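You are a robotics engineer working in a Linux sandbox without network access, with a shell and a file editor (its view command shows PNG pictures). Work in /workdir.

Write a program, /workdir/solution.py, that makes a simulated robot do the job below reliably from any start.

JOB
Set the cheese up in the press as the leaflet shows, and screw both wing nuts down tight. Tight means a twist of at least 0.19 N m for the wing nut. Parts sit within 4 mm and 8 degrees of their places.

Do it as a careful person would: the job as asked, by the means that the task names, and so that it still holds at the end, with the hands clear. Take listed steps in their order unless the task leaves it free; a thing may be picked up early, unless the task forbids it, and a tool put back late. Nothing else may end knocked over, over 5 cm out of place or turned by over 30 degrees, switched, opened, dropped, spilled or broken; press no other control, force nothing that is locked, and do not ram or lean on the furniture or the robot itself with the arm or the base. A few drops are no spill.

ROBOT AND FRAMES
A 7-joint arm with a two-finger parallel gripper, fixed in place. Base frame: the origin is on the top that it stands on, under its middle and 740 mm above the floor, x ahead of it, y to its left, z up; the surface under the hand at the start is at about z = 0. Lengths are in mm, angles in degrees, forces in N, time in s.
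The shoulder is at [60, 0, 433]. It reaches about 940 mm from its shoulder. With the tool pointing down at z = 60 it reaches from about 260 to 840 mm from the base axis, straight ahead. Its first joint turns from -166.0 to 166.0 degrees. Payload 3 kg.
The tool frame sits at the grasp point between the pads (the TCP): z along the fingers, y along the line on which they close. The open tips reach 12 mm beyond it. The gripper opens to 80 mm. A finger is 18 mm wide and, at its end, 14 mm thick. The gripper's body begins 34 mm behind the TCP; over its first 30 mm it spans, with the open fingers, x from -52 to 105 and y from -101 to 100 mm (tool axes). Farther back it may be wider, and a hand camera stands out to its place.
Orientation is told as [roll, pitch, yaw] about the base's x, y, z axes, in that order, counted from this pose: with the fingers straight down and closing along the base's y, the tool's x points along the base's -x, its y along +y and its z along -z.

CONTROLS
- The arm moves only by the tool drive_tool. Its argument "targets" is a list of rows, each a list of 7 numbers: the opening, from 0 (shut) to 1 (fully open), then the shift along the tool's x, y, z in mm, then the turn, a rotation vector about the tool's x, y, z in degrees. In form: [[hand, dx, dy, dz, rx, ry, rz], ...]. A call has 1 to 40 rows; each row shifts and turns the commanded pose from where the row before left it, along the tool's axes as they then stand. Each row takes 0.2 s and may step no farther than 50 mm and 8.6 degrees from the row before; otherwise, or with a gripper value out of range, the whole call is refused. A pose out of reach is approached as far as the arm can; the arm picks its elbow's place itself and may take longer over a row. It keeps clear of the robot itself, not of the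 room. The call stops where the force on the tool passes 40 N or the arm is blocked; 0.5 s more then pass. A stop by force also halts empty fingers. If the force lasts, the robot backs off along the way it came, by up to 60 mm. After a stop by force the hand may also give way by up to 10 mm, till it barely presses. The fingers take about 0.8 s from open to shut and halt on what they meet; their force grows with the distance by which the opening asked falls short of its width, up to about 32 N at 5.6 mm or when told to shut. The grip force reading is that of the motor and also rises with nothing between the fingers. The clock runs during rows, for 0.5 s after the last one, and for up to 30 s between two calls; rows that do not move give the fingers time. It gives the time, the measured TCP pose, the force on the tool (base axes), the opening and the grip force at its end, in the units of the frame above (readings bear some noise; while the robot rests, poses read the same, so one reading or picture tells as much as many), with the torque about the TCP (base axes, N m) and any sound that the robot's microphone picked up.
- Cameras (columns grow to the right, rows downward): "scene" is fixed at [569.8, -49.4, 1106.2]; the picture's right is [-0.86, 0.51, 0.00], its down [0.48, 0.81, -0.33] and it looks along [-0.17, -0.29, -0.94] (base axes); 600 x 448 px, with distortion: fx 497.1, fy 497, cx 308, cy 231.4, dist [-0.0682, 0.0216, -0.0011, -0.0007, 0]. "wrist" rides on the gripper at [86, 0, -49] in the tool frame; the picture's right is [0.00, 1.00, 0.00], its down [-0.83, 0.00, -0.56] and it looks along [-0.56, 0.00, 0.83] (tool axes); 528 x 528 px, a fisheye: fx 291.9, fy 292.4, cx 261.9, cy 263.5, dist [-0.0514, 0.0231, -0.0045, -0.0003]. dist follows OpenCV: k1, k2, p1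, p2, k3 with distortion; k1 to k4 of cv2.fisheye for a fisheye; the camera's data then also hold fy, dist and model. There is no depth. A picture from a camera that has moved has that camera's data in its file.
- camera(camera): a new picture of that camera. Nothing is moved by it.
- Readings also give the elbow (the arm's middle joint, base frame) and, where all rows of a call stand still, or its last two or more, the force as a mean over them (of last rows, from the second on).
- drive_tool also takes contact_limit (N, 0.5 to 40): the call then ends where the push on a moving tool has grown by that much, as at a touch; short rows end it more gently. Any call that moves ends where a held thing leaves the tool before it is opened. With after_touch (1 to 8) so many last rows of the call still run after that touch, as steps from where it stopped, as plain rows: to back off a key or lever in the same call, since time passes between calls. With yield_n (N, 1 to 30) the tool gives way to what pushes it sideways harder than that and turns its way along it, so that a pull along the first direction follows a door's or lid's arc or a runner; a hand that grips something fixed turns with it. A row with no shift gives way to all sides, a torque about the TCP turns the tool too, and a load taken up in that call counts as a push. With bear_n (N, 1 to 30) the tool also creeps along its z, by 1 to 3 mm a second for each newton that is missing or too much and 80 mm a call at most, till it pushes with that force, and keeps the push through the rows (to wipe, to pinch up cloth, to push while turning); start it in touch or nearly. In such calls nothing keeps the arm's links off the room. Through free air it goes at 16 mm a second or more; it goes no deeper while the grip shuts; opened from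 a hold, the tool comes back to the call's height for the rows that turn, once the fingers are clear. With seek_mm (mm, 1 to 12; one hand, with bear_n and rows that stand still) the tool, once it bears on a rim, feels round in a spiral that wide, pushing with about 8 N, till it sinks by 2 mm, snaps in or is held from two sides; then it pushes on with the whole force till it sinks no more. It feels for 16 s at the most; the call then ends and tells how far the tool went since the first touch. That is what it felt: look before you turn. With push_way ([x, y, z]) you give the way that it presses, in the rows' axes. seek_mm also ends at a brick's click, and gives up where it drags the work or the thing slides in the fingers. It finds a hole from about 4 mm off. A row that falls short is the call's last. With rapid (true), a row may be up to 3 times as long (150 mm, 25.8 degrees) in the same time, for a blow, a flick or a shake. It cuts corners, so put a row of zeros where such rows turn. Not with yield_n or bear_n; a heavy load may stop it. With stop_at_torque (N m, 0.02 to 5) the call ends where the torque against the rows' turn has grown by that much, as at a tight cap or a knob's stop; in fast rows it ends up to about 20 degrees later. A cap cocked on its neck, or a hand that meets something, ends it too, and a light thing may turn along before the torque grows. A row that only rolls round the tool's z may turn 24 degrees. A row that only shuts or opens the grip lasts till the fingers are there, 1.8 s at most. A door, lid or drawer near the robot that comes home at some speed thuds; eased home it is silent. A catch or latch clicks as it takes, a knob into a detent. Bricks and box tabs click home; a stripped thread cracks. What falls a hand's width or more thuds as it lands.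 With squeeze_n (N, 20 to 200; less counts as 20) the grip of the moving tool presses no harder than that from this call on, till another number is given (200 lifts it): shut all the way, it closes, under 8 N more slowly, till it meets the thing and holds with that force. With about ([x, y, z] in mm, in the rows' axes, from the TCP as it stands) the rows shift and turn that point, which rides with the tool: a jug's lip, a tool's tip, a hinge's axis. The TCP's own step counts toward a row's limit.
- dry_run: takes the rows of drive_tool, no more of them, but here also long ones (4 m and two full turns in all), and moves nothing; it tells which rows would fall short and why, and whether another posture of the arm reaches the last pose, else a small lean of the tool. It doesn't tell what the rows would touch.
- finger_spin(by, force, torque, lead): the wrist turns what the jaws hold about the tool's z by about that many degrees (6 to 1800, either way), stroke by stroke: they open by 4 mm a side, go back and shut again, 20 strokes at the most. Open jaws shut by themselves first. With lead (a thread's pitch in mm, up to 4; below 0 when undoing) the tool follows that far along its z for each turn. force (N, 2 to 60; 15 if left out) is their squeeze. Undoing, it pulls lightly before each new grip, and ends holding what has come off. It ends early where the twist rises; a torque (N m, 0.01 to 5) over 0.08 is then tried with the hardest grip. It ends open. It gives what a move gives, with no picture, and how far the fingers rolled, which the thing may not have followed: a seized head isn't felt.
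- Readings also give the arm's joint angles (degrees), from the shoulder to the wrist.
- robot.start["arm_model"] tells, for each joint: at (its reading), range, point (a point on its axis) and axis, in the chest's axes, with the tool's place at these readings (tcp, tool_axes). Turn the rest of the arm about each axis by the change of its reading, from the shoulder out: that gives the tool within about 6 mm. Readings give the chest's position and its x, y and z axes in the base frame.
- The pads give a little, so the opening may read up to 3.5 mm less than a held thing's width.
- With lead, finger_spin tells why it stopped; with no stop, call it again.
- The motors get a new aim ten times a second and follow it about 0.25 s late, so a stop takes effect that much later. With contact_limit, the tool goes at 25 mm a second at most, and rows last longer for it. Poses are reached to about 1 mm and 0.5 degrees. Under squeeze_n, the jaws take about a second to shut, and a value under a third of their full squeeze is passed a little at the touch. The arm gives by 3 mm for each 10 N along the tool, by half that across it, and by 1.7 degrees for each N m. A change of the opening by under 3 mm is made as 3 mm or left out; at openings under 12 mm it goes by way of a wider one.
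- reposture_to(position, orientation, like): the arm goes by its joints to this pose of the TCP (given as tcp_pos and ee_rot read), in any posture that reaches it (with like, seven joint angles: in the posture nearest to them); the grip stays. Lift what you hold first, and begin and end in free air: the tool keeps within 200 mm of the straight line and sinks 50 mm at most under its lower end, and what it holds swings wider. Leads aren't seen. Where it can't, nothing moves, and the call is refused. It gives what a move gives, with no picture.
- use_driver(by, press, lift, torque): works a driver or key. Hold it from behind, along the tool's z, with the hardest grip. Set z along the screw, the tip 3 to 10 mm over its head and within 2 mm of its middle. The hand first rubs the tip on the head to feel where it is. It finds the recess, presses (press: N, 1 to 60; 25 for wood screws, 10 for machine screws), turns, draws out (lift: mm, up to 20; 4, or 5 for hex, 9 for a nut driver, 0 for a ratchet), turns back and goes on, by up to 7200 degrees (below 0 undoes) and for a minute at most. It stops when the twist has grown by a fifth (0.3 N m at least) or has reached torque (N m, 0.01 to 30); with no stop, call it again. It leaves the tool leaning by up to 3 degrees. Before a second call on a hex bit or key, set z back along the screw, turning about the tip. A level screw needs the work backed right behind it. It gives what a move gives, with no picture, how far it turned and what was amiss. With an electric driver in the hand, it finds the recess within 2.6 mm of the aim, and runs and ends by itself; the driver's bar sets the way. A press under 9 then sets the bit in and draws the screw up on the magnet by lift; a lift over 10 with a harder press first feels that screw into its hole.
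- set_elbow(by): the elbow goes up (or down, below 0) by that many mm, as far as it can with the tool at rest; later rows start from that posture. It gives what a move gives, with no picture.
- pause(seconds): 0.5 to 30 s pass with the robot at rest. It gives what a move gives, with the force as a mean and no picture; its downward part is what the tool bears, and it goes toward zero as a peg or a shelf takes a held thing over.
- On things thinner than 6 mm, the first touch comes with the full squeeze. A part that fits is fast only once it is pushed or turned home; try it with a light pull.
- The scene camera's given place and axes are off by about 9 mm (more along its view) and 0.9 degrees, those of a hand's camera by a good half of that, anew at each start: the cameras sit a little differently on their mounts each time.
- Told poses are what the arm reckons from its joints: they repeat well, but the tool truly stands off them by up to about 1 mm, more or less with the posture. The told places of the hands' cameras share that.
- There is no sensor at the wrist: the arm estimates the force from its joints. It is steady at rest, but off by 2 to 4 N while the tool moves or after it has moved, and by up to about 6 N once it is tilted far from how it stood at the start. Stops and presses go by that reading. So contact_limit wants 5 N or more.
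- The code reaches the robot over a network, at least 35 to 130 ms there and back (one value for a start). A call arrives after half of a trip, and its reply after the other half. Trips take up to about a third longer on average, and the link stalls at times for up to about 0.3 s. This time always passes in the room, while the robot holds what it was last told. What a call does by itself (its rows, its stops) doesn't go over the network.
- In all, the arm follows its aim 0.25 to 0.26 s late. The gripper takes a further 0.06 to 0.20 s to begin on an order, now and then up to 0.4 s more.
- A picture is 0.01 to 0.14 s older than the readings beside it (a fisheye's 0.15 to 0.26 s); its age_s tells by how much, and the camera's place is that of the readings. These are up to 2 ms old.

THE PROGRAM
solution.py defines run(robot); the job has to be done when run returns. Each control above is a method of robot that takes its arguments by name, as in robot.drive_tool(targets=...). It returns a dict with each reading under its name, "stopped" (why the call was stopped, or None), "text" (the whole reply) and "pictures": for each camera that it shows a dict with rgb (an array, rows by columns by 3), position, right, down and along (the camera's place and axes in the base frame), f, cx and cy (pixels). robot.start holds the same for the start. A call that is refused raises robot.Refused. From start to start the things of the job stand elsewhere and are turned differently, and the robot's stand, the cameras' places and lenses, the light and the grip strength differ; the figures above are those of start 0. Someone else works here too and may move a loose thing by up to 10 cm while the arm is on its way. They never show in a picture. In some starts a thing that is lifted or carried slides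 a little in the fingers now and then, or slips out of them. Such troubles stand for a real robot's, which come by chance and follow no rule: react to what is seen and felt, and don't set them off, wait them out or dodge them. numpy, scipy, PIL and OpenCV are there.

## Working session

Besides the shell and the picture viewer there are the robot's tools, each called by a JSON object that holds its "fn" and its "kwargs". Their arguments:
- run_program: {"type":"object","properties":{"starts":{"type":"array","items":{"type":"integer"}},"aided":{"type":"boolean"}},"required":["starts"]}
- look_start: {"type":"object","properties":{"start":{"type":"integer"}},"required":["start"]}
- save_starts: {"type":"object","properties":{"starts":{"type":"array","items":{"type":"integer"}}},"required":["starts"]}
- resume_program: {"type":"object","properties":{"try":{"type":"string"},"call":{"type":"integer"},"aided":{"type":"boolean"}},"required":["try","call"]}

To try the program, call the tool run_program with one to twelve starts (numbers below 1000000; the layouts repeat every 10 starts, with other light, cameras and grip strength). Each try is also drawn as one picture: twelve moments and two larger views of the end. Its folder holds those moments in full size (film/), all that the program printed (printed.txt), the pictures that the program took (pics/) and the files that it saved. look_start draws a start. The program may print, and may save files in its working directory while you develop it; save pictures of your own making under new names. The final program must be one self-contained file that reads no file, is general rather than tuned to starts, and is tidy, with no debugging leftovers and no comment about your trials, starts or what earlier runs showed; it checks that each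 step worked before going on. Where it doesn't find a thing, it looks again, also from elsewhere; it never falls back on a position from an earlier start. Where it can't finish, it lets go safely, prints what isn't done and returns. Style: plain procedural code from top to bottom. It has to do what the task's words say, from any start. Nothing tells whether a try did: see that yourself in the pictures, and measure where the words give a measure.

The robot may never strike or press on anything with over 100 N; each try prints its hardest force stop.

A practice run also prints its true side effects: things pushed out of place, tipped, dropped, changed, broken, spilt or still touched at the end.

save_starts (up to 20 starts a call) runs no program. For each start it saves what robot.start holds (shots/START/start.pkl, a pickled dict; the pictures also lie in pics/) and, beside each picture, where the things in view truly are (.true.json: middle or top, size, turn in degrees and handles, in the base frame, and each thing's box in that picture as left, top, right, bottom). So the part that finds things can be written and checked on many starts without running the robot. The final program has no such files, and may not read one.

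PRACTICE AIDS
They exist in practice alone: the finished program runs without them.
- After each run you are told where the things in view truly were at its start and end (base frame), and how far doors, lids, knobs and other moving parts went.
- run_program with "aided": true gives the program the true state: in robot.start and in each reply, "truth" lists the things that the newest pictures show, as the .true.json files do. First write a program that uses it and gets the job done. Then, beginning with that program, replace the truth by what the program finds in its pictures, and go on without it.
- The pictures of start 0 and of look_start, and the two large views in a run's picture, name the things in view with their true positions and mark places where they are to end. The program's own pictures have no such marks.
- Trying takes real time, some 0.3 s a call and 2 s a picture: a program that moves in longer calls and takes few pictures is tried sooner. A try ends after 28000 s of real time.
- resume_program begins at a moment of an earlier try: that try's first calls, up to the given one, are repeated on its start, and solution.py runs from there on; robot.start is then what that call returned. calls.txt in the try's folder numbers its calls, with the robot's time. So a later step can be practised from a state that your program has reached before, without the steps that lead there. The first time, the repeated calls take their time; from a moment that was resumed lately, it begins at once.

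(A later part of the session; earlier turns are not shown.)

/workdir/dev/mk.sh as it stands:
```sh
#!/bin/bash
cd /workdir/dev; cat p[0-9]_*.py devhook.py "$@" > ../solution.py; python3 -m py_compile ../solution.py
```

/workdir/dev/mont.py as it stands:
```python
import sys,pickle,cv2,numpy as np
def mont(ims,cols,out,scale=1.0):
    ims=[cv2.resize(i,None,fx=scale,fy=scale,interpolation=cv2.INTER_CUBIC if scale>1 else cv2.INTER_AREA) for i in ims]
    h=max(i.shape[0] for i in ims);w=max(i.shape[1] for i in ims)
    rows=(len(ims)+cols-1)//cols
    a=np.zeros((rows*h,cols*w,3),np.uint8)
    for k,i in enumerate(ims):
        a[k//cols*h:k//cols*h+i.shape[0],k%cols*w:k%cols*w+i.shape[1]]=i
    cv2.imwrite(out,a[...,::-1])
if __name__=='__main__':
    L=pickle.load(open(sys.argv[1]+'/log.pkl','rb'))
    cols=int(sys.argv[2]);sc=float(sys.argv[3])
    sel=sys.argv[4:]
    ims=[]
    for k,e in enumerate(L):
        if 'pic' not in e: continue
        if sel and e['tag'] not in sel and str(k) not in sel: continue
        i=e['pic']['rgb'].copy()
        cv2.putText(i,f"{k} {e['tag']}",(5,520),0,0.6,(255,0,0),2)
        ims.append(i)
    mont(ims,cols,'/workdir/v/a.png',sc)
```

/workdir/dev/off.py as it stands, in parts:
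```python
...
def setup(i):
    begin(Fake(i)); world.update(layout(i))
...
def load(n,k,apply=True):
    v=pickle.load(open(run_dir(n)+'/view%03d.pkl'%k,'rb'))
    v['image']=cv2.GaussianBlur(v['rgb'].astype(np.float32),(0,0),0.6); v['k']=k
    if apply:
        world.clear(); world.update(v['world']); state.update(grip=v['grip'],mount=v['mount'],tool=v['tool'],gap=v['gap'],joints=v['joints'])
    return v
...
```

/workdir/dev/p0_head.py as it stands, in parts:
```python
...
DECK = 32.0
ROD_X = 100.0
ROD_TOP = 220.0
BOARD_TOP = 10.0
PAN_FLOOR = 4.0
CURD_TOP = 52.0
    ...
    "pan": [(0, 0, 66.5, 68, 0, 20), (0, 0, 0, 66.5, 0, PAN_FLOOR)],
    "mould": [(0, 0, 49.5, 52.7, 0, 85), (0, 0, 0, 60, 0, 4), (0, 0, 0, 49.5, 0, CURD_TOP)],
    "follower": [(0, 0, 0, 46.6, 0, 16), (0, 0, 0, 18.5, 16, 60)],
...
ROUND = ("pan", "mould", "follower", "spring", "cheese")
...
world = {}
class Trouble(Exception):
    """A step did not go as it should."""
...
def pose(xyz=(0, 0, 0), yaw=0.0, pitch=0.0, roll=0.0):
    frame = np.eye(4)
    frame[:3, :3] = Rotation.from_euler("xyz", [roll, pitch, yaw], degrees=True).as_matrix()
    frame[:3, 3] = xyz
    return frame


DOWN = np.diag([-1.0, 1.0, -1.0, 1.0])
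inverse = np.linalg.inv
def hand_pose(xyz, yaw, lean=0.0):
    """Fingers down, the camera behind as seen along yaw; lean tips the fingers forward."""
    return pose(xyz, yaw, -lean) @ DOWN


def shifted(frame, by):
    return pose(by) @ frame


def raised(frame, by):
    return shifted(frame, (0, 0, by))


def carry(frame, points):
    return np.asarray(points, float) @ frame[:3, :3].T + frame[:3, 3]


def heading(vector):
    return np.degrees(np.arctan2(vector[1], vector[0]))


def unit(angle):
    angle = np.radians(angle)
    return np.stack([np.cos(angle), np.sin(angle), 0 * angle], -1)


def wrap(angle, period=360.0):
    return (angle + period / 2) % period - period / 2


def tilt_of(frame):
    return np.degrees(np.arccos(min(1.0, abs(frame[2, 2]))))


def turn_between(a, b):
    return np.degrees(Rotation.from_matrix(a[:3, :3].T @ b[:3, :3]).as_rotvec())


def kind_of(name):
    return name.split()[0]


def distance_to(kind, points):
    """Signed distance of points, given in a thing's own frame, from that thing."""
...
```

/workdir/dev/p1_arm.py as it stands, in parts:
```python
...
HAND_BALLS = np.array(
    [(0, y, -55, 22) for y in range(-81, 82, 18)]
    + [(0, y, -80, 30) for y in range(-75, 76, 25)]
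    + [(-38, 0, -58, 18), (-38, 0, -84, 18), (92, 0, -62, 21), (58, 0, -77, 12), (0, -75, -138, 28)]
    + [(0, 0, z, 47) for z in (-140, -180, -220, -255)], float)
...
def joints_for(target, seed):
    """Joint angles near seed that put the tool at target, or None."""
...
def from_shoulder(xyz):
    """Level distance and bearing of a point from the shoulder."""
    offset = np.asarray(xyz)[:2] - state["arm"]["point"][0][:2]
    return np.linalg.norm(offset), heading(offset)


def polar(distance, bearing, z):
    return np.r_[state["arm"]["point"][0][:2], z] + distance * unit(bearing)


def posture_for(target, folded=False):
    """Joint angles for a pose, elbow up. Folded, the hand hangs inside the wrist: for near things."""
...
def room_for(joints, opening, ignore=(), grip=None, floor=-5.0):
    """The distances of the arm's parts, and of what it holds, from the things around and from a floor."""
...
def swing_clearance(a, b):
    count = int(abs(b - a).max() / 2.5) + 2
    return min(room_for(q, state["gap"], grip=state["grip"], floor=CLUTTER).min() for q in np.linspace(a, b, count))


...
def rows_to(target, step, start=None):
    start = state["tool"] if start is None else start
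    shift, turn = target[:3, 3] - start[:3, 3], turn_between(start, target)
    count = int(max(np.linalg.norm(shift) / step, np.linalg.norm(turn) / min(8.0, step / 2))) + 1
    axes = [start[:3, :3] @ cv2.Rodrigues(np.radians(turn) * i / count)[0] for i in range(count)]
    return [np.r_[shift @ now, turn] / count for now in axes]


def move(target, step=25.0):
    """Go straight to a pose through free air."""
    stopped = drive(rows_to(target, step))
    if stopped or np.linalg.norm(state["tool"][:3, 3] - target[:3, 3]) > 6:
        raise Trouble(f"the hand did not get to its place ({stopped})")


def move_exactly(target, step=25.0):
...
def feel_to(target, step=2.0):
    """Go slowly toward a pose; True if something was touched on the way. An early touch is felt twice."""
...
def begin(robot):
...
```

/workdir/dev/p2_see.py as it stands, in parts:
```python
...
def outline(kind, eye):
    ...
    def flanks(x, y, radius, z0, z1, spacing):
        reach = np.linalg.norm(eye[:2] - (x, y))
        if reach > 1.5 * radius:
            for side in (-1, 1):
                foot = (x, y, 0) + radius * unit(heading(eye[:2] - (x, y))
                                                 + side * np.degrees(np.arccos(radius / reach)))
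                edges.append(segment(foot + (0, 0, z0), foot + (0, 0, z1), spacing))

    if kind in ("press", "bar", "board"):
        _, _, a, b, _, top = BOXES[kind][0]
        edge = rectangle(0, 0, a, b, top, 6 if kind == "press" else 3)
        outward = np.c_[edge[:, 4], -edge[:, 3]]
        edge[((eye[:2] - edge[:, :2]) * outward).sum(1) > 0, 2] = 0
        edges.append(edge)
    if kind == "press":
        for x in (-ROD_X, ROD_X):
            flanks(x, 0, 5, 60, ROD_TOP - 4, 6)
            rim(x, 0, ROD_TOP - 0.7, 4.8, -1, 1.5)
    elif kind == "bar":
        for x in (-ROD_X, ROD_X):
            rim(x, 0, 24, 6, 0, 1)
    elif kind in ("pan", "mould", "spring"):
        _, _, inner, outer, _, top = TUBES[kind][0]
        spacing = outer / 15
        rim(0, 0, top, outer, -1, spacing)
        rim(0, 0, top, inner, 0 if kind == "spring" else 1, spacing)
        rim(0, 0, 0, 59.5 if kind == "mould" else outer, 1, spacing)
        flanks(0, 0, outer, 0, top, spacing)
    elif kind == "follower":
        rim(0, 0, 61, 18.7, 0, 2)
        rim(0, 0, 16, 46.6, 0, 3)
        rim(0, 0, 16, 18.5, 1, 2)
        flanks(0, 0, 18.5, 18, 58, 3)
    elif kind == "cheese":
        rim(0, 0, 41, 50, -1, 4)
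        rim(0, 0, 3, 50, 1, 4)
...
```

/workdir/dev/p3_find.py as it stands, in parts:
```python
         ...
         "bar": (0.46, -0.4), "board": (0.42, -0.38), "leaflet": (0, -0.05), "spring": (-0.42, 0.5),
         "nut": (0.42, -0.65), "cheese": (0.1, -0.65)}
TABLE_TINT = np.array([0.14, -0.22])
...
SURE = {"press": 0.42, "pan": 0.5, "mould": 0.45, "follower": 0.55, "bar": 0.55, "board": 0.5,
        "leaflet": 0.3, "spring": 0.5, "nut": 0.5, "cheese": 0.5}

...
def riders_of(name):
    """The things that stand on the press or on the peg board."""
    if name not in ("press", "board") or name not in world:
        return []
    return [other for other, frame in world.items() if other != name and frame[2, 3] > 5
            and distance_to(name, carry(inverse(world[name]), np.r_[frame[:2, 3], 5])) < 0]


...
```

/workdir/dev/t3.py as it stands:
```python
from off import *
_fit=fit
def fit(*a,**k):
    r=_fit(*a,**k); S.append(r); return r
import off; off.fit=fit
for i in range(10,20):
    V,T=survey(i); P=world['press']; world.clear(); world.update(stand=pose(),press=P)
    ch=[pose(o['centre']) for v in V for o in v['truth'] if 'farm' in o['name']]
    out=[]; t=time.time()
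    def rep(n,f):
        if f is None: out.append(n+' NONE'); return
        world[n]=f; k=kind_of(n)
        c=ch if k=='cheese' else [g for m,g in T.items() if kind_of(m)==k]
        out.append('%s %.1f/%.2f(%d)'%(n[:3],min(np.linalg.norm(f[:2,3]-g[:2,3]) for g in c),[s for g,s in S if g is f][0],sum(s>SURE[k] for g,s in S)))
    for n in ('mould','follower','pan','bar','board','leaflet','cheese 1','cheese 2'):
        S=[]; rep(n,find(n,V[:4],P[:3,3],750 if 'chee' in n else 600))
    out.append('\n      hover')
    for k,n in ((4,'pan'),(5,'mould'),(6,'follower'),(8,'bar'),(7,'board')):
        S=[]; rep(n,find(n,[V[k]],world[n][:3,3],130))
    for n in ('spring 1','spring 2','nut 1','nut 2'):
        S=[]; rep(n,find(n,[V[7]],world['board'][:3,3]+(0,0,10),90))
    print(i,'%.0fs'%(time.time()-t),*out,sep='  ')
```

View /workdir/v/a.png

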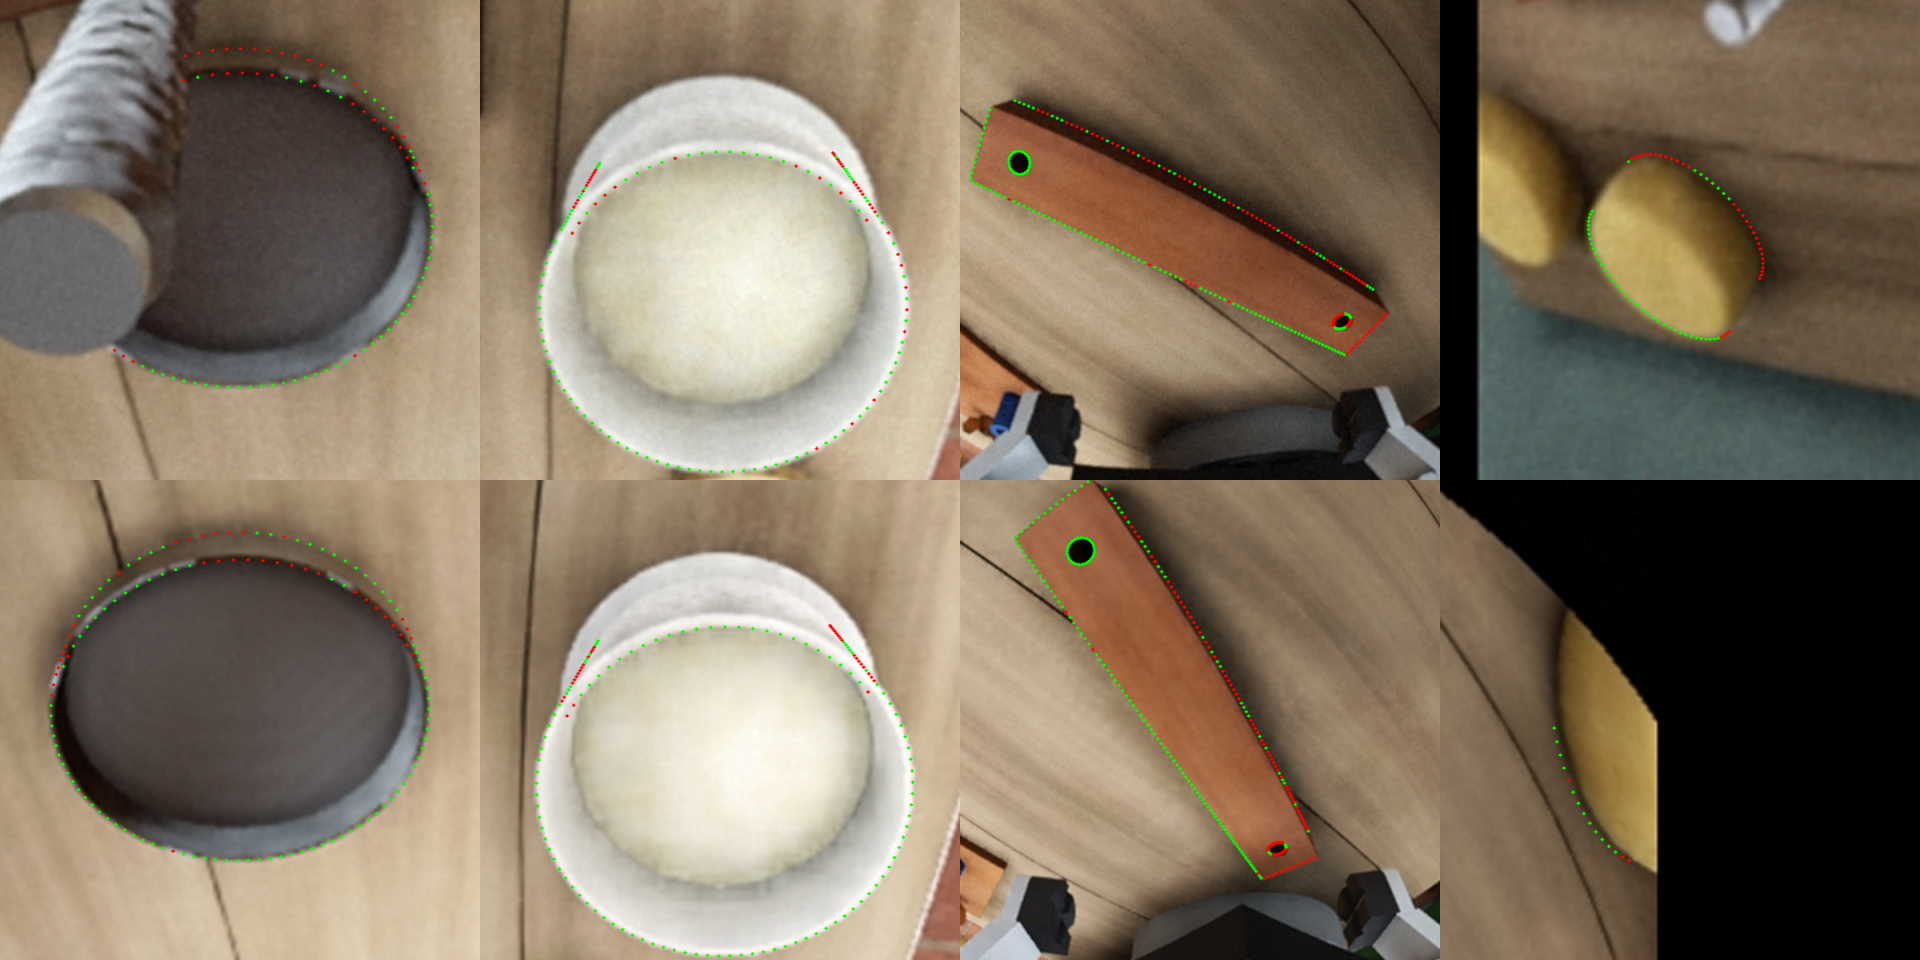

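```bash
cd /workdir/dev; python3 - <<'E'
s=open('p0_head.py').read()
s=s.replace("(0, 0, 0, 60, 0, 4)","(0, 0, 0, 59.5, 0, 4)")
open('p0_head.py','w').write(s)
s=open('p2_see.py').read()
s=s.replace('''        outward = np.c_[edge[:, 4], -edge[:, 3]]
        edge[((eye[:2] - edge[:, :2]) * outward).sum(1) > 0, 2] = 0
''','''        outward = np.c_[edge[:, 4], -edge[:, 3]]
        if kind == "press":
            edge[((eye[:2] - edge[:, :2]) * outward).sum(1) > 0, 2] = 0
''')
s=s.replace("flanks(0, 0, outer, 0, top, spacing)","flanks(0, 0, outer, 30 if kind == \"mould\" else 0, top, spacing)")
open('p2_see.py','w').write(s)
s=open('p3_find.py').read()
s=s.replace('"cheese": (0.1, -0.65)','"cheese": (0.15, -0.58)').replace('"cheese": 0.5}','"cheese": 0.45}')
open('p3_find.py','w').write(s)
E
python3 t3.py | head -12
```

```text
10  19s  mou 3.1/0.60(1)  fol 1.0/0.90(1)  pan 2.2/0.71(1)  bar 1.0/0.95(3)  boa 5.4/0.70(2)  lea 2.9/0.63(4)  che 2.3/0.66(3)  che 8.7/0.56(1)  
      hover  pan 2.3/0.55(1)  mou 1.2/0.74(1)  fol 0.4/0.94(1)  bar 1.1/0.82(1)  boa 0.8/0.69(1)  spr 0.9/0.89(2)  spr 0.8/0.99(1)  nut 0.6/0.94(2)  nut 0.9/0.78(1)
11  18s  mou 0.8/0.60(1)  fol 0.6/0.93(1)  pan 1.4/0.76(1)  bar 0.3/0.97(3)  boa 2.9/0.76(2)  lea 3.0/0.62(3)  che 2.5/0.73(2)  che 5.5/0.53(1)  
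      hover  pan 1.2/0.66(1)  mou 0.5/0.70(1)  fol 1.6/0.97(1)  bar 0.7/0.88(4)  boa 0.7/0.86(1)  spr 0.8/0.91(2)  spr 0.8/0.96(1)  nut 0.6/0.95(2)  nut 0.5/0.76(1)
12  18s  mou 3.6/0.73(1)  fol 3.3/0.97(1)  pan 3.4/0.80(1)  bar 1.6/0.97(2)  boa 0.2/0.77(1)  lea 10.5/0.44(2)  che 3.5/0.75(2)  che 3.7/0.73(1)  
      hover  pan 1.8/0.66(1)  mou 1.5/0.86(1)  fol 2.0/0.97(1)  bar 0.6/0.89(3)  boa 0.9/0.77(1)  spr 0.6/1.00(2)  spr 1.1/0.99(1)  nut 0.6/0.95(2)  nut 1.3/0.84(1)
13  17s  mou 0.4/0.78(1)  fol 1.5/0.98(1)  pan 1.5/0.77(1)  bar 1.7/0.95(4)  boa 1.1/0.85(1)  lea 6.3/0.72(1)  che 3.2/0.74(2)  che 12.2/0.55(1)  
      hover  pan 0.6/0.74(1)  mou 0.1/0.82(1)  fol 1.4/0.96(1)  bar 1.2/0.81(5)  boa 1.7/0.79(1)  spr 2.6/0.99(2)  spr 1.7/0.97(1)  nut 1.4/0.93(2)  nut 0.5/0.75(1)
14  17s  mou 1.3/0.82(1)  fol 1.2/0.98(1)  pan 2.2/0.76(1)  bar 0.3/0.98(3)  boa 1.2/0.81(1)  lea 3.7/0.51(2)  che 6.5/0.57(2)  che 4.7/0.64(1)  
      hover  pan 1.9/0.74(1)  mou 0.8/0.75(1)  fol 0.6/0.94(1)  bar 0.8/0.95(4)  boa 0.2/0.74(1)  spr 0.5/0.83(2)  spr 0.1/0.97(1)  nut 0.5/0.92(2)  nut 0.7/0.80(1)
15  17s  mou 0.8/0.75(1)  fol 2.3/0.97(1)  pan 1.5/0.69(1)  bar 2.6/0.93(3)  boa 1.8/0.85(2)  lea 5.8/0.79(3)  che 4.8/0.76(2)  che 10.0/0.53(1)  
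      hover  pan 0.9/0.74(1)  mou 0.3/0.79(1)  fol 1.6/0.97(1)  bar 1.0/0.88(3)  boa 1.3/0.80(1)  spr 1.8/0.95(2)  spr 0.5/0.96(1)  nut 1.3/0.85(2)  nut 0.6/0.89(1)
```

```bash
cd /workdir/dev; cat > p4_track.py <<'E'
# ---------------------------------------------------------------- keeping track

def settle(name, frame):
    """Note a thing's new pose; what stands on it has gone along."""
    if name in ("press", "board") and name in world:
        if frame[:3, 0] @ world[name][:3, 0] < 0:
            frame = frame @ pose(yaw=180)
        for rider in riders_of(name):
            world[rider] = frame @ inverse(world[name]) @ world[rider]
    world[name] = frame


def recognise(name, views, around, radius):
    frame = find(name, views, around, radius)
    if frame is not None:
        settle(name, frame)
    return frame is not None


def ground_at(place):
    """The height of what a thing at this place would stand on."""
    for name, top in (("board", BOARD_TOP), ("press", DECK)):
        if name in world and distance_to(name, carry(inverse(world[name]), np.r_[place[:2], 5])) < 0:
            return top
    return 0.0


def look_down_on(place):
    """A picture of a place from the lowest spot above it that has room for the arm."""
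    distance, bearing = from_shoulder(place)
    goals = [posture_for(hand_pose(polar(max(distance, 230), bearing, z), bearing + 180), folded=True)
             for z in (130, 170, 210) if distance < 400]
    goals += [posture_for(hand_pose(polar(np.clip(distance, 315, 720), bearing, z), bearing))
              for z in (200, 260, 320, 380)]
    travel(next((q for q in goals if q is not None and swing_clearance(q, q) > 15), None))
    return look()


def circle_press():
    """Four pictures from above the press that together show the whole work place."""
    middle = pose(world["press"][:3, 3], from_shoulder(world["press"][:3, 3])[1])
    views = []
    for yaw, place in ((0, (20, 40, 320)), (-85, (40, 0, 300)), (90, (-40, 20, 290)), (170, (-70, -20, 290))):
        travel(posture_for(middle @ hand_pose(place, yaw)))
        views.append(look())
    return views


def find_press():
    """Find the press, and by it the wrist camera's true place. Returns the pictures taken round it."""
    hints = [find("press", [view_of(state["robot"].start, camera)], polar(400, 0, 0), 700)
             for camera in ("wrist", "scene")]
    move(raised(state["tool"], max(0, 320 - state["tool"][2, 3])))
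    places = [hint[:3, 3] for hint in hints if hint is not None] + [polar(450, way, 0) for way in (-20, 30, -60)]
    for place in places:
        distance, bearing = from_shoulder(place)
        travel(posture_for(hand_pose(polar(np.clip(distance, 400, 550), bearing, 340), bearing)))
        frame = find("press", [look()], place, 400)
        if frame is not None:
            outward = frame[:3, 0] @ unit(from_shoulder(frame[:3, 3])[1]) > 0
            world["press"] = frame @ pose(yaw=0 if outward else 180)
            views = circle_press()
            world["press"], share = fit("press", world["press"], views, reaches=(12, 8, 5, 3, 2, 1.5), calibrate=True)
            if share > 0.6:
                return views
            del world["press"]
            state["mount"] = np.eye(4)
    raise Trouble("the press was not found")


def survey():
    views = find_press()
    for name in ("mould", "follower", "pan", "bar", "board", "leaflet"):
        recognise(name, views, world["press"][:3, 3], 600)
    if "leaflet" not in world:
        recognise("leaflet", [look("scene")], world["press"][:3, 3], 600)
    state["table"] = cv2.convexHull(np.float32([frame[:2, 3] for frame in world.values()]))
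    if "bar" in world:
        for name in ("cheese 1", "cheese 2"):
            recognise(name, views, world["bar"][:3, 3], 400)


def search_for(name):
    """Look for a thing where it was last seen, and then all round the press."""
    small = kind_of(name) in ("spring", "nut")
    if small and name not in world:
        if "board" not in world:
            search_for("board")
        views = [look_down_on(world["board"][:3, 3])]
        if not recognise("board", views, world["board"][:3, 3], 140):
            search_for("board")
        for other in ("spring 1", "spring 2", "nut 1", "nut 2"):
            if other not in world:
                recognise(other, views, raised(world["board"], BOARD_TOP)[:3, 3], 90)
        if name in world:
            return
    last = world.pop(name, world.get("board") if small else None)
    for near in (True, False):
        if near and last is None:
            continue
        place = (last if near else world["press"])[:3, 3]
        views = [look_down_on(place)] if near else circle_press()
        for level in (0.0, BOARD_TOP, DECK):
            frame = find(name, views, np.r_[place[:2], level], 220 if near else 450 if small else 650)
            if frame is not None and ground_at(frame[:3, 3]) == level:
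                world[name] = frame
                return
    raise Trouble(f"the {kind_of(name)} was not found")


def check_press(view):
    """Bring the press's pose up to date. False if it is no longer where it was."""
    was = world["press"]
    frame, share = fit("press", was, [view], (3, 3, 0, 0, 0, 1))
    if share > 0.5:
        settle("press", frame)
    elif not recognise("press", [view], was[:3, 3], 140):
        return False
    return np.linalg.norm(world["press"][:3] - was[:3]) < 6


E
cat > p5_parts.py <<'E'
# ---------------------------------------------------------------- picking up

# How high above its foot a part is gripped, and how wide it is there.
GRIPS = {"pan": (16, 3.6), "mould": (76, 4.6), "follower": (48, 37.2), "bar": (19, 41.8),
         "spring": (26, 23.5), "nut": (16, 20.4)}
RIMS = {"pan": 67.2, "mould": 51.0}


def grasps(kind, frame):
    """Upright hand poses that grip a part so that it can be put in its place."""
    centre = frame[:3, 3] + GRIPS[kind][0] * frame[:3, 2]
    if kind in RIMS:
        return [hand_pose(centre + RIMS[kind] * unit(yaw + side), yaw)
                for yaw in range(0, 360, 15) for side in (-90, 90)]
    if kind in ROUND:
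        return [hand_pose(centre, yaw) for yaw in range(0, 360, 15)]
    along = heading(frame[:3, 0])
    return [hand_pose(centre - (38 if kind == "bar" else 0) * unit(yaw), yaw) for yaw in (along, along + 180)]


def awkward_grasps(kind, frame):
    """Hand poses that only serve to draw a part out: leaning for a far one, at an end for the bar."""
    centre = frame[:3, 3] + (0, 0, GRIPS[kind][0])
    if kind == "bar":
        along = heading(frame[:3, 0])
        return [hand_pose(centre - out * unit(yaw), yaw) for yaw in (along, along + 180) for out in (-70, 70, 105)]
    bearing = from_shoulder(centre)[1]
    if kind in RIMS:
        return [hand_pose(centre + RIMS[kind] * unit(bearing + side * (90 + aside)), bearing + side * aside, lean)
                for side in (-1, 1) for aside in (0, 15, 30, 45) for lean in (15, 30)]
    return [hand_pose(centre, bearing, lean) @ pose((0, 0, -short))
            for lean, short in ((15, 0), (23, 0), (31, 0), (31, 4), (35, 8))]


def roomiest(hands, opening, ignore, top=90):
    """The hand pose that leaves most room on its way down, with the joint angles at the top of that way."""
    options = []
    for hand, folded in itertools.product(hands, (False, True)):
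        if folded and from_shoulder(hand[:3, 3])[0] > 380:
            continue
        joints, cost = posture_for(hand, folded), 0.0
        for rise in (0, top / 2, top):
            joints = None if joints is None else joints_for(raised(hand, rise), joints)
            room = np.zeros(1) if joints is None else room_for(joints, opening, ignore)
            if room.min() < 2:
                break
            cost += np.exp(-room / 8).sum() + 0.3 * np.exp(-abs(state["arm"]["range"].T - joints) / 8).sum()
        else:
            options.append((cost + abs(joints - state["joints"]).max() / 400, hand, joints))
    return min(options, key=lambda option: option[0])[1:] if options else None


def holds():
    width = GRIPS[kind_of(state["grip"][0])][1]
    return 0.4 * width < state["gap"] < 1.15 * width + 2


def grip(name):
    """Grip a part after a last look from just above. False if it had to be gripped awkwardly."""
    kind = kind_of(name)
    opening = GRIPS[kind][1] + 23
    if name not in world:
        search_for(name)
    for _ in range(5):
        was = world[name]
        for ways in (grasps, awkward_grasps):
            choice = roomiest(ways(kind, was), opening, [name])
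            if choice:
                break
        else:
            raise Trouble(f"the {kind} cannot be reached")
        travel(choice[1])
        views = [look()]
        if name in riders_of("board"):
            recognise("board", views, world["board"][:3, 3], 140)
        if not recognise(name, views, world[name][:3, 3], 30) and not recognise(name, views, was[:3, 3], 140):
            search_for(name)
        elif np.linalg.norm(world[name][:3, 3] - was[:3, 3]) < 8:
            hand = min(ways(kind, world[name]), key=lambda other: np.linalg.norm((other - choice[0]) * (99, 99, 99, 1)))
            if np.linalg.norm(turn_between(hand, choice[0])) < 10:
                break
    else:
        raise Trouble(f"the {kind} does not stay where it is seen")
    set_opening(opening)
    move(raised(hand, 50))
    if feel_to(hand, 5) and state["tool"][2, 3] > hand[2, 3] + 3:
        raise Trouble(f"the fingers met something above the {kind}")
    set_opening(0)
    state["grip"] = (name, inverse(state["tool"]) @ pose(world.pop(name)[:3, 3], heading(hand[:3, 1]) - 90))
    if not holds():
        raise Trouble(f"the fingers did not close on the {kind}")
    return ways is grasps


def release():
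    name, offset = state["grip"]
    set_opening(state["gap"] + 16)
    world[name], state["grip"] = state["tool"] @ offset, None


def level_shifts():
    """Poses, nearest first, to which the hand can carry its load level and straight above the table."""
    ways = {way: state["joints"] for way in range(0, 360, 20)}
    for length in range(0, 200, 20):
        reached = []
        for way, joints in list(ways.items()):
            hand = shifted(state["tool"], length * unit(way))
            ways[way] = joints = joints_for(hand, joints)
            room = 0 if joints is None else room_for(joints, state["gap"], grip=state["grip"]).min()
            foot = (hand @ state["grip"][1])[:2, 3]
            if length and (room < 8 or cv2.pointPolygonTest(state["table"], tuple(foot), True) < -40):
                del ways[way]
            elif joints is not None:
                reached.append((room_for(joints, state["gap"], grip=state["grip"], floor=-99).min(), hand, joints))
        for _, hand, joints in sorted(reached, key=lambda entry: -entry[0]):
            yield hand, joints


def rises_freely(hand, joints):
    for rise in range(15, 106, 15):
        joints = joints_for(raised(hand, rise), joints)
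        if joints is None or room_for(joints, state["gap"], grip=state["grip"]).min() < 12:
            return False
    return True


def set_down():
    """Lower what is held onto what lies below, let go and draw the hand up."""
    name = state["grip"][0]
    foot = (state["tool"] @ state["grip"][1])[:3, 3]
    feel_to(raised(state["tool"], ground_at(foot) - foot[2] - 4), 3)
    release()
    world[name] = pose(np.r_[foot[:2], ground_at(foot)], heading(world[name][:3, 0]))
    move(raised(state["tool"], 60), 15)


def draw_out(name):
    """Carry an awkwardly gripped part to where it can be gripped well, and set it down there."""
    kind = kind_of(name)
    move(raised(state["tool"], 12), 5)
    for hand, _ in level_shifts():
        there = raised(hand, -12) @ state["grip"][1]
        nearer = shifted(there, 15 * unit(from_shoulder(there[:3, 3])[1]))
        if all(roomiest(grasps(kind, frame), GRIPS[kind][1] + 35, []) for frame in (there, nearer)):
            move(hand, 15)
            return set_down()
    raise Trouble(f"there is no free spot for the {kind}")


def pick_up(name):
    if not grip(name):
        draw_out(name)
        if not grip(name):
            raise Trouble(f"the {kind_of(name)} is still out of reach")
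    foot = (state["tool"] @ state["grip"][1])[2, 3]
    move(raised(state["tool"], 15), 5)
    if name == "bar" and foot < 20:
        move(next((hand for hand, joints in level_shifts() if rises_freely(hand, joints)), state["tool"]), 15)
    top = SEATS[kind_of(name)][1] + 12 if foot > 20 else 110 if name == "bar" else 85
    move(raised(state["tool"], max(0, top - foot - 15)), 20)


# ---------------------------------------------------------------- putting in place

# The height of a part's foot in its place, and the height from which it is led straight down.
SEATS = {"pan": (DECK, 50), "mould": (DECK + PAN_FLOOR, 60), "follower": (DECK + PAN_FLOOR + CURD_TOP, 127),
         "bar": (148, ROD_TOP + 4), "spring": (172, ROD_TOP + 4), "nut": (209, ROD_TOP + 4)}
# From where, in tool axes and counted from the way in, the camera sees the rod's tip beside the part.
ASIDE = {"bar": (0, 40, -16), "spring": (-35, 0, -10), "nut": (-35, 0, -12)}


def rod_of(name):
    """The tip, in the press's frame, of the rod that a part is aimed at."""
    return np.array([ROD_X if name.endswith("1") else -ROD_X, 0, ROD_TOP])


def place_of(name, z, turn=0.0):
    """A part's pose at height z over its place, turned against the press by turn."""
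    kind = kind_of(name)
    under = world["mould" if kind == "follower" else "press"]
    spot = carry(under, rod_of(name) * (kind in ("spring", "nut")))
    return pose(np.r_[spot[:2], z], heading(world["press"][:3, 0]) + turn)


def check_grip(view):
    """Measure how the part lies in the hand."""
    name, offset = state["grip"]
    spread = (8, 8, 4, 5, 5, 0) if name in RIMS else (3, 1, 3, 0, 5, 3)
    frame, share = fit(name, view["tool"] @ offset, [view], spread, (12, 8, 5, 3, 2, 1.5))
    if share < SURE[kind_of(name)]:
        raise Trouble(f"the {kind_of(name)} is not seen in the hand as it should be")
    state["grip"] = (name, inverse(view["tool"]) @ frame)


def aim(name):
    """Bring the held part exactly above its way in. Returns its turn against the press."""
    kind = kind_of(name)
    seat, entry = SEATS[kind]
    if kind == "nut":
        turns = [from_shoulder(place_of(name, 0)[:3, 3])[1] + 165 - heading(world["press"][:3, 0])]
    else:
        turns = [0] if kind == "bar" else range(0, 360, 15)
    hands = [place_of(name, seat, turn) @ inverse(state["grip"][1]) for turn in turns]
    choice = roomiest(hands, GRIPS[kind][1] + 16, [], entry - seat + 30)
    if not choice:
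        raise Trouble(f"the hand has no room to put the {kind} in")
    turn = next(turn for turn, hand in zip(turns, hands) if hand is choice[0])
    spot = raised(choice[0], entry - seat) @ pose(ASIDE.get(kind, (0, 0, -12)))
    if np.linalg.norm(state["tool"][:3] - spot[:3]) > 70 or np.linalg.norm(turn_between(state["tool"], spot)) > 20:
        travel(joints_for(raised(spot, 15), choice[1]))
    move(spot)
    view = look()
    check_grip(view)
    if not check_press(view):
        raise Trouble("the press is not where it was")
    if kind in ASIDE:
        frame, share = fit("press", world["press"], [view], (2, 2, 0, 0, 0, 0), near=rod_of(name))
        if share > 0.5:
            settle("press", frame)
    elif kind == "follower":
        frame, share = fit("mould", world["mould"], [view], (3, 3, 0, 0, 0, 0))
        if share > SURE["mould"]:
            world["mould"] = frame
    move(hand_for(name, entry + 8, turn))
    move_exactly(hand_for(name, entry, turn))
    return turn


def hand_for(name, z, turn):
    return place_of(name, z, turn) @ inverse(state["grip"][1])


def held_height():
    return (state["tool"] @ state["grip"][1])[2, 3]


def lead_in(name, turn):
    """Lower the aimed part to its seat."""
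    kind = kind_of(name)
    seat = SEATS[kind][0]
    if kind in ("bar", "spring") and feel_to(hand_for(name, ROD_TOP - 8, turn), 1.0):
        raise Trouble(f"the {kind} missed its rod")
    feel_to(hand_for(name, seat + 0.5 if kind == "spring" else seat - 4, turn), 3.0)
    if held_height() > seat + (9 if kind == "spring" else 3):
        raise Trouble(f"the {kind} stopped short of its place")


def check_seat(name):
    """Look whether a part that has been let go sits in its place."""
    kind = kind_of(name)
    view = look()
    check_press(view)
    place = place_of(name, SEATS[kind][0])
    frame, share = fit(name, pose(place[:3, 3], heading(world[name][:3, 0])), [view],
                       (5, 5, 5, 0, 0, 0) if kind == "spring" else (5, 5, 5, 3, 3, 1), (8, 5, 3, 2, 1.5))
    off = frame[:3, 3] - place[:3, 3]
    world[name] = frame
    if share < SURE[kind] or np.linalg.norm(off[:2]) > 3.5 or abs(off[2]) > 9 or tilt_of(frame) > 7:
        raise Trouble(f"the {kind} does not sit in its place")
    world[name] = pose(np.r_[frame[:2, 3], place[2, 3]], heading(frame[:3, 0]))


def back_off():
    """After a mishap: let go of what is not held well, and draw the hand up."""
    note(state["robot"].pause(seconds=0.5))
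    if state["grip"] and not holds():
        name = state["grip"][0]
        release()
        foot = world[name][:3, 3]
        world[name] = pose(np.r_[foot[:2], ground_at(foot)], heading(world[name][:3, 0]))
    rise = SEATS[kind_of(state["grip"][0])][1] + 12 - held_height() if state["grip"] else 60
    drive(rows_to(raised(state["tool"], np.clip(rise, 0, 90)), 10), contact_limit=20)


def put_in(name):
    """Fetch a part and put it in its place; after a mishap, try again."""
    for _ in range(6):
        try:
            if not state["grip"]:
                pick_up(name)
            turn = aim(name)
            if kind_of(name) == "nut":
                return start_thread(name, turn)
            lead_in(name, turn)
            release()
            move(raised(state["tool"], 100 if name != "bar" else 110), 20)
            return check_seat(name)
        except Trouble as trouble:
            print(f"Trying again: {trouble}.")
            back_off()
    raise Trouble(f"the {kind_of(name)} could not be put in its place")


E
cat > p6_nuts.py <<'E'
# ---------------------------------------------------------------- the wing nuts

PITCH = 1.5
NUT_GRIP = GRIPS["nut"][0]
WINGS_CLEAR = 64.0


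def winding(place):
    """How far the hand is turned back from pointing away from the shoulder."""
    return wrap(heading(state["tool"][:3, 1]) - 90 - from_shoulder(place)[1] - 60) + 60


def roll(angle, rate, pitch=0.0, **options):
    """Turn the hand about its own axis, clockwise from above. Returns why it stopped, or None."""
    count = int(abs(angle) / rate) + 1
    return drive([[0, 0, pitch * angle / 360 / count, 0, 0, angle / count]] * count, **options)


def start_thread(name, turn):
    """Set the aimed nut on its rod, turn it into the thread and try it with a light pull."""
    if not feel_to(hand_for(name, ROD_TOP - 8, turn), 0.7):
        raise Trouble("the nut did not meet its rod")
    roll(240, 15, bear_n=5)
    height = held_height()
    if not holds() or not drive([[0, 0, -0.7, 0, 0, 0]] * 8, contact_limit=7):
        raise Trouble("the nut did not take the thread")
    release()
    world[name] = place_of(name, ROD_TOP - 3, 0) @ pose(yaw=turn - 240)
    state["turned"][name] = 240.0
    set_opening(WINGS_CLEAR)
    move(raised(state["tool"], 40))


def sight_nut(name):
    """Come above a nut on its rod and measure the rod's place and the nut's height and turn."""
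    nut = world[name]
    set_opening(WINGS_CLEAR)
    bearing = from_shoulder(nut[:3, 3])[1]
    spot = hand_pose(nut[:3, 3] + (0, 0, 75), bearing + 30) @ pose((-35, 0, 0))
    if state["tool"][2, 3] < ROD_TOP + 45:
        move(raised(state["tool"], 45))
    travel(posture_for(spot))
    view = look()
    check_press(view)
    frame, share = fit(name, world[name], [view], (2, 2, 3, 0, 0, 10), (8, 5, 3, 2, 1.5))
    if share < SURE["nut"]:
        raise Trouble("a nut is not seen on its rod")
    return frame


def take_hold(name):
    """Wind the open hand back as far as the wings allow, and shut it on the nut's hub."""
    place = world[name][:3, 3]
    bearing = from_shoulder(place)[1]
    back = (heading(world[name][:3, 0]) - bearing) % 180
    hand = hand_pose(place + (0, 0, NUT_GRIP), bearing + back)
    set_opening(WINGS_CLEAR)
    roll(winding(place) - back, 24)
    if state["tool"][2, 3] > hand[2, 3] + 10:
        move(raised(hand, 30))
        if feel_to(hand, 5):
            raise Trouble("the fingers met something above a nut")
    move(hand)
    set_opening(0)
    if state["gap"] < 12:
        raise Trouble("the fingers did not close on a nut")


def stroke(name, rate, torque):
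    """Turn the gripped nut on to the end of the hand's range. True if the twist stopped it."""
    place, first = world[name][:3, 3], state["tool"][:3, 3]
    before = winding(place)
    stopped = roll(before + 45, rate, PITCH, stop_at_torque=torque)
    turned = before - winding(place)
    state["turned"][name] += turned
    world[name] = raised(world[name], -PITCH * turned / 360) @ pose(yaw=-turned)
    if turned > 150:
        world[name][:2, 3] += 0.5 * ((first + state["tool"][:3, 3]) / 2 - place)[:2]
    return bool(stopped)


def is_tight():
    """Ease off and turn on again, twice: a tight nut stops the hand each time within a few degrees."""
    for _ in range(2):
        roll(-3, 1.5)
        if not roll(14, 1.0, stop_at_torque=0.42):
            return False
    return True


def screw_down(name):
    """Run a nut down quickly, meet its seat slowly and tighten it."""
    sight_nut(name)
    take_hold(name)
    for _ in range(40):
        quick = state["turned"][name] + winding(world[name][:3, 3]) + 45 < 1850
        if not stroke(name, *((15, 0.55) if quick else (2.5, 0.5))):
            if state["turned"][name] > 3000:
                break
            take_hold(name)
        else:
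            before = winding(world[name][:3, 3])
            if is_tight():
                set_opening(WINGS_CLEAR)
                return
            world[name] = world[name] @ pose(yaw=winding(world[name][:3, 3]) - before)
            if winding(world[name][:3, 3]) < -40:
                take_hold(name)
    raise Trouble("a nut does not come tight")


E
cat > p7_run.py <<'E'
# ---------------------------------------------------------------- the job

def run(robot):
    begin(robot)
    state["turned"] = {}
    survey()
    for name in ("pan", "mould", "follower", "bar", "spring 1", "spring 2", "nut 1", "nut 2"):
        put_in(name)
    for name in ("nut 2", "nut 1"):
        screw_down(name)
        sight_nut(name)
    move(raised(state["tool"], 60))
E
cat > devhook.py <<'E'


import pickle as _pk, time as _time, os as _os, inspect as _ins, functools as _ft
np.set_printoptions(precision=1, suppress=True, linewidth=200)
_log = open('log.txt', 'w')
def L(*a):
    print('%6.1f' % (state.get('t') or 0), *a, file=_log, flush=True)
_print = print
def print(*a, **k):
    _print(*a, **k)
    if 'file' not in k: L('PRINT', *a)
def fmt(frame):
    return 'p=%s rpy=%s' % (frame[:3, 3], Rotation.from_matrix(frame[:3, :3]).as_euler('xyz', degrees=True))
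NV = [0]
_look = look
def look(camera="wrist", tag=""):
    v = _look(camera)
    v['truth'] = state.get('pic_truth')
    e = {k: x for k, x in v.items() if k != 'image'}
    e.update(tag=tag or _ins.stack()[1].function, world=dict(world), grip=state['grip'], mount=state['mount'], t=state.get('t'), joints=state['joints'], call=state.get('calls'),
             state={k: v for k, v in state.items() if k not in ('robot', 'reply', 'pic_truth')})
    v['k'] = NV[0]; NV[0] += 1
    _pk.dump(e, open('view%03d.pkl' % v['k'], 'wb'))
    L('look', v['k'], e['tag'], fmt(v['tool'] @ DOWN), 'gap', v['gap'])
    return v
_view_of = view_of
def view_of(reply, camera):
    state['pic_truth'] = reply.get('truth')
    return _view_of(reply, camera)
_note = note
def note(reply):
    state['t'] = reply['t']; state['reply'] = reply
    for l in reply['text'].split('\n'):
        if 'sound' in l or 'heard' in l or 'microphone' in l: L('   SOUND', l)
    return _note(reply)
def show(tag):
    r = state['reply']
    L(f"{tag}: p={r['tcp_pos']} rot={r['ee_rot']} F={r['contact_force']} T={r['torque']} gap={r['finger_gap']} q={np.round(r['joint angles']).astype(int).tolist()}", (r['stopped'] or '')[:90])
NAMES={'press base':'press','whey pan':'pan','cheese mould':'mould','wooden follower':'follower','press bar':'bar','press spring':'spring','wing nut':'nut','peg board':'board','leaflet':'leaflet','small farm cheese':'cheese'}
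def true_of(kind, frame, view):
    c = [o for o in view.get('truth') or [] if NAMES.get(o['name']) == kind]
    if not c: return ''
    o = min(c, key=lambda o: np.hypot(o['centre'][0] - frame[0, 3], o['centre'][1] - frame[1, 3]))
    return 'TRUE %s foot %s yaw %s tilt %s' % (o['centre'], o['foot_top_z'][0], o['yaw'], o['tilt'])
_fit = fit
def fit(name, guess, views, *a, **k):
    f, s = _fit(name, guess, views, *a, **k)
    who = _ins.stack()[1].function
    if who != 'find':
        d = inverse(guess) @ f
        L('  fit', who, name, 'near' if k.get('near') is not None else '', fmt(f), '%.2f' % s, 'change', fmt(d), true_of(kind_of(name), f, views[0]))
    else: state.setdefault('shares', []).append(round(s, 2))
    return f, s
_find = find
def find(name, views, around, radius):
    state['shares'] = []
    f = _find(name, views, around, radius)
    L('  find', name, radius, 'NONE' if f is None else fmt(f), *state['shares'], '' if f is None else true_of(kind_of(name), f, views[0]))
    return f
_drive = drive
def drive(rows, **o):
    s = _drive(rows, **o)
    if s or o: show('   drive %s %d %s' % (_ins.stack()[1].function, len(rows), o))
    return s
_set_opening = set_opening
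def set_opening(w):
    _set_opening(w); show('   opening %.0f' % w)
_travel = travel
def travel(goal):
    _travel(goal); show('   travelled')
_swing = swing
def swing(joints, splits=4):
    _swing(joints, splits)
    if splits < 4: L('      split', splits)
def _traced(f):
    @_ft.wraps(f)
    def g(*a, **k):
        L('>', f.__name__, *[x for x in a if isinstance(x, (str, int, float))], state.get('turned') or '')
        return f(*a, **k)
    return g
for _n in 'put_in pick_up grip draw_out aim lead_in check_seat back_off start_thread screw_down sight_nut stroke is_tight search_for'.split():
    if _n in globals(): globals()[_n] = _traced(globals()[_n])
def from_view(robot, path):
    v = _pk.load(open(path, 'rb'))
    world.clear(); world.update(v['world']); state.clear(); state.update(v['state']); state['robot'] = robot
    if 'tcp_pos' in robot.start: note(robot.start)
E
echo > empty.py; ./mk.sh empty.py
cat > t9.py <<'E'
from off import *
for i in range(10):
    V,T=survey(10+i); setup(i); world.update(T); state['joints']=V[3]['joints']; state['gap']=80
    P=world['press']; 
    if P[:3,0]@unit(from_shoulder(P[:3,3])[1])<0: world['press']=P@pose(yaw=180)
    ax=heading(world['press'][:3,0]); out=[]
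    for n in ('pan','mould','follower','bar','spring 1','spring 2','nut 1','nut 2'):
        k=kind_of(n); t=time.time()
        c=roomiest(grasps(k,world[n]),GRIPS[k][1]+23,[n]); aw=''
        if not c:
            c=roomiest(awkward_grasps(k,world[n]),GRIPS[k][1]+23,[n]); aw='AWK%.0f'%tilt_of(c[0]) if c else 'NONE'
            if c: c=(hand_pose(c[0][:3,3],heading(c[0][:3,1])-90),c[1])
        if not c: out.append(n+' NONE'); continue
        hand,q=c; state['joints']=q
        r=room_for(joints_for(hand,q) if not aw else q,GRIPS[k][1]+23,[n]); r=np.r_[r[:len(HAND_BALLS)],r[-7:]].min()
        g=inverse(hand)@pose(world.pop(n)[:3,3],heading(hand[:3,1])-90)
        seat,entry=SEATS[k]
        turns=[from_shoulder(place_of(n,0)[:3,3])[1]+165-ax] if k=='nut' else [0] if k=='bar' else range(0,360,15)
        c2=roomiest([place_of(n,seat,u)@inverse(g) for u in turns],GRIPS[k][1]+16,[],entry-seat+30)
        out.append('%s%s %s y%.0f r%.0f>%s'%(n[:3],aw,'F' if abs(q[4])>90 else 'N',wrap(heading(hand[:3,1])-90-from_shoulder(hand[:3,3])[1]),r,'NONE' if not c2 else '%.0f%s'%(wrap(heading(c2[0][:3,1])-90-ax),'F' if abs(c2[1][4])>90 else '')))
        if c2: state['joints']=c2[1]
        world[n]=place_of(n,seat)
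    print(i,*out,sep=' | ')
E
time python3 t9.py
```

```text
0 | pan N y168 r33>-180 | mou N y169 r69>180 | folAWK35 N y0 r127>30 | bar F y-126 r57>-0 | spr F y-153 r34>45 | spr F y-172 r6>-30 | nut N y-23 r32>153 | nut F y-32 r16>147
1 | pan N y-177 r20>180 | mou N y165 r104>180 | folAWK35 N y0 r93>30 | bar F y-140 r38>0 | spr N y49 r33>45 | spr F y-145 r19>60 | nut N y-10 r32>155 | nut F y166 r36>150
2 | pan N y165 r54>-180 | mou N y155 r84>165 | folAWK35 N y0 r127>-30 | bar F y-151 r54>0 | spr F y-43 r38>45 | spr F y153 r35>0 | nut F y170 r37>167 | nut F y166 r15>167
3 | pan N y178 r21>180 | mou N y135 r50>165 | folAWK23 N y0 r85>45 | bar F y169 r41>0 | spr N y-56 r36>-30 | spr F y-137 r46>120 | nut N y154 r37>171 | nut F y-36 r49>174
4 | pan N y35 r25>-15 | mou N y-36 r74>15 | folAWK35 N y0 r124>30 | bar F y-137 r39>0 | spr F y-127 r33>60 | spr F y177 r9>60 | nut F y178 r37>163 | nut F y177 r19>161
5 | pan N y173 r22>180 | mou N y171 r105>180 | folAWK31 N y0 r114>-45 | bar F y-132 r49>0 | spr N y62 r33>60 | spr F y143 r37>15 | nut N y4 r32>149 | nut F y-174 r45>142
6 | pan N y21 r28>0 | mou N y17 r113>-15 | folAWK31 N y0 r103>-45 | bar F y-154 r55>0 | spr N y32 r33>60 | spr F y-61 r34>-45 | nut N y-20 r32>148 | nut F y154 r49>139
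7 | pan N y-178 r45>180 | mou N y157 r50>165 | folAWK35 N y0 r127>30 | bar F y-140 r41>0 | spr N y29 r33>60 | spr F y-126 r45>0 | nut N y-26 r32>156 | nut N y147 r33>151
8 | pan N y158 r21>180 | mou N y133 r53>165 | folAWK35 N y0 r88>-30 | bar F y-165 r57>0 | spr N y-44 r35>-30 | spr F y134 r34>60 | nut N y-17 r32>171 | nut F y156 r11>174
9 | pan N y135 r14>180 | mou N y157 r52>165 | folAWK31 N y0 r50>45 | bar F y-150 r57>0 | spr F y-35 r36>60 | spr F y147 r34>-45 | nut N y-8 r32>158 | nut F y169 r31>154
real	0m17.113s
user	0m16.969s
sys	0m0.151s
```

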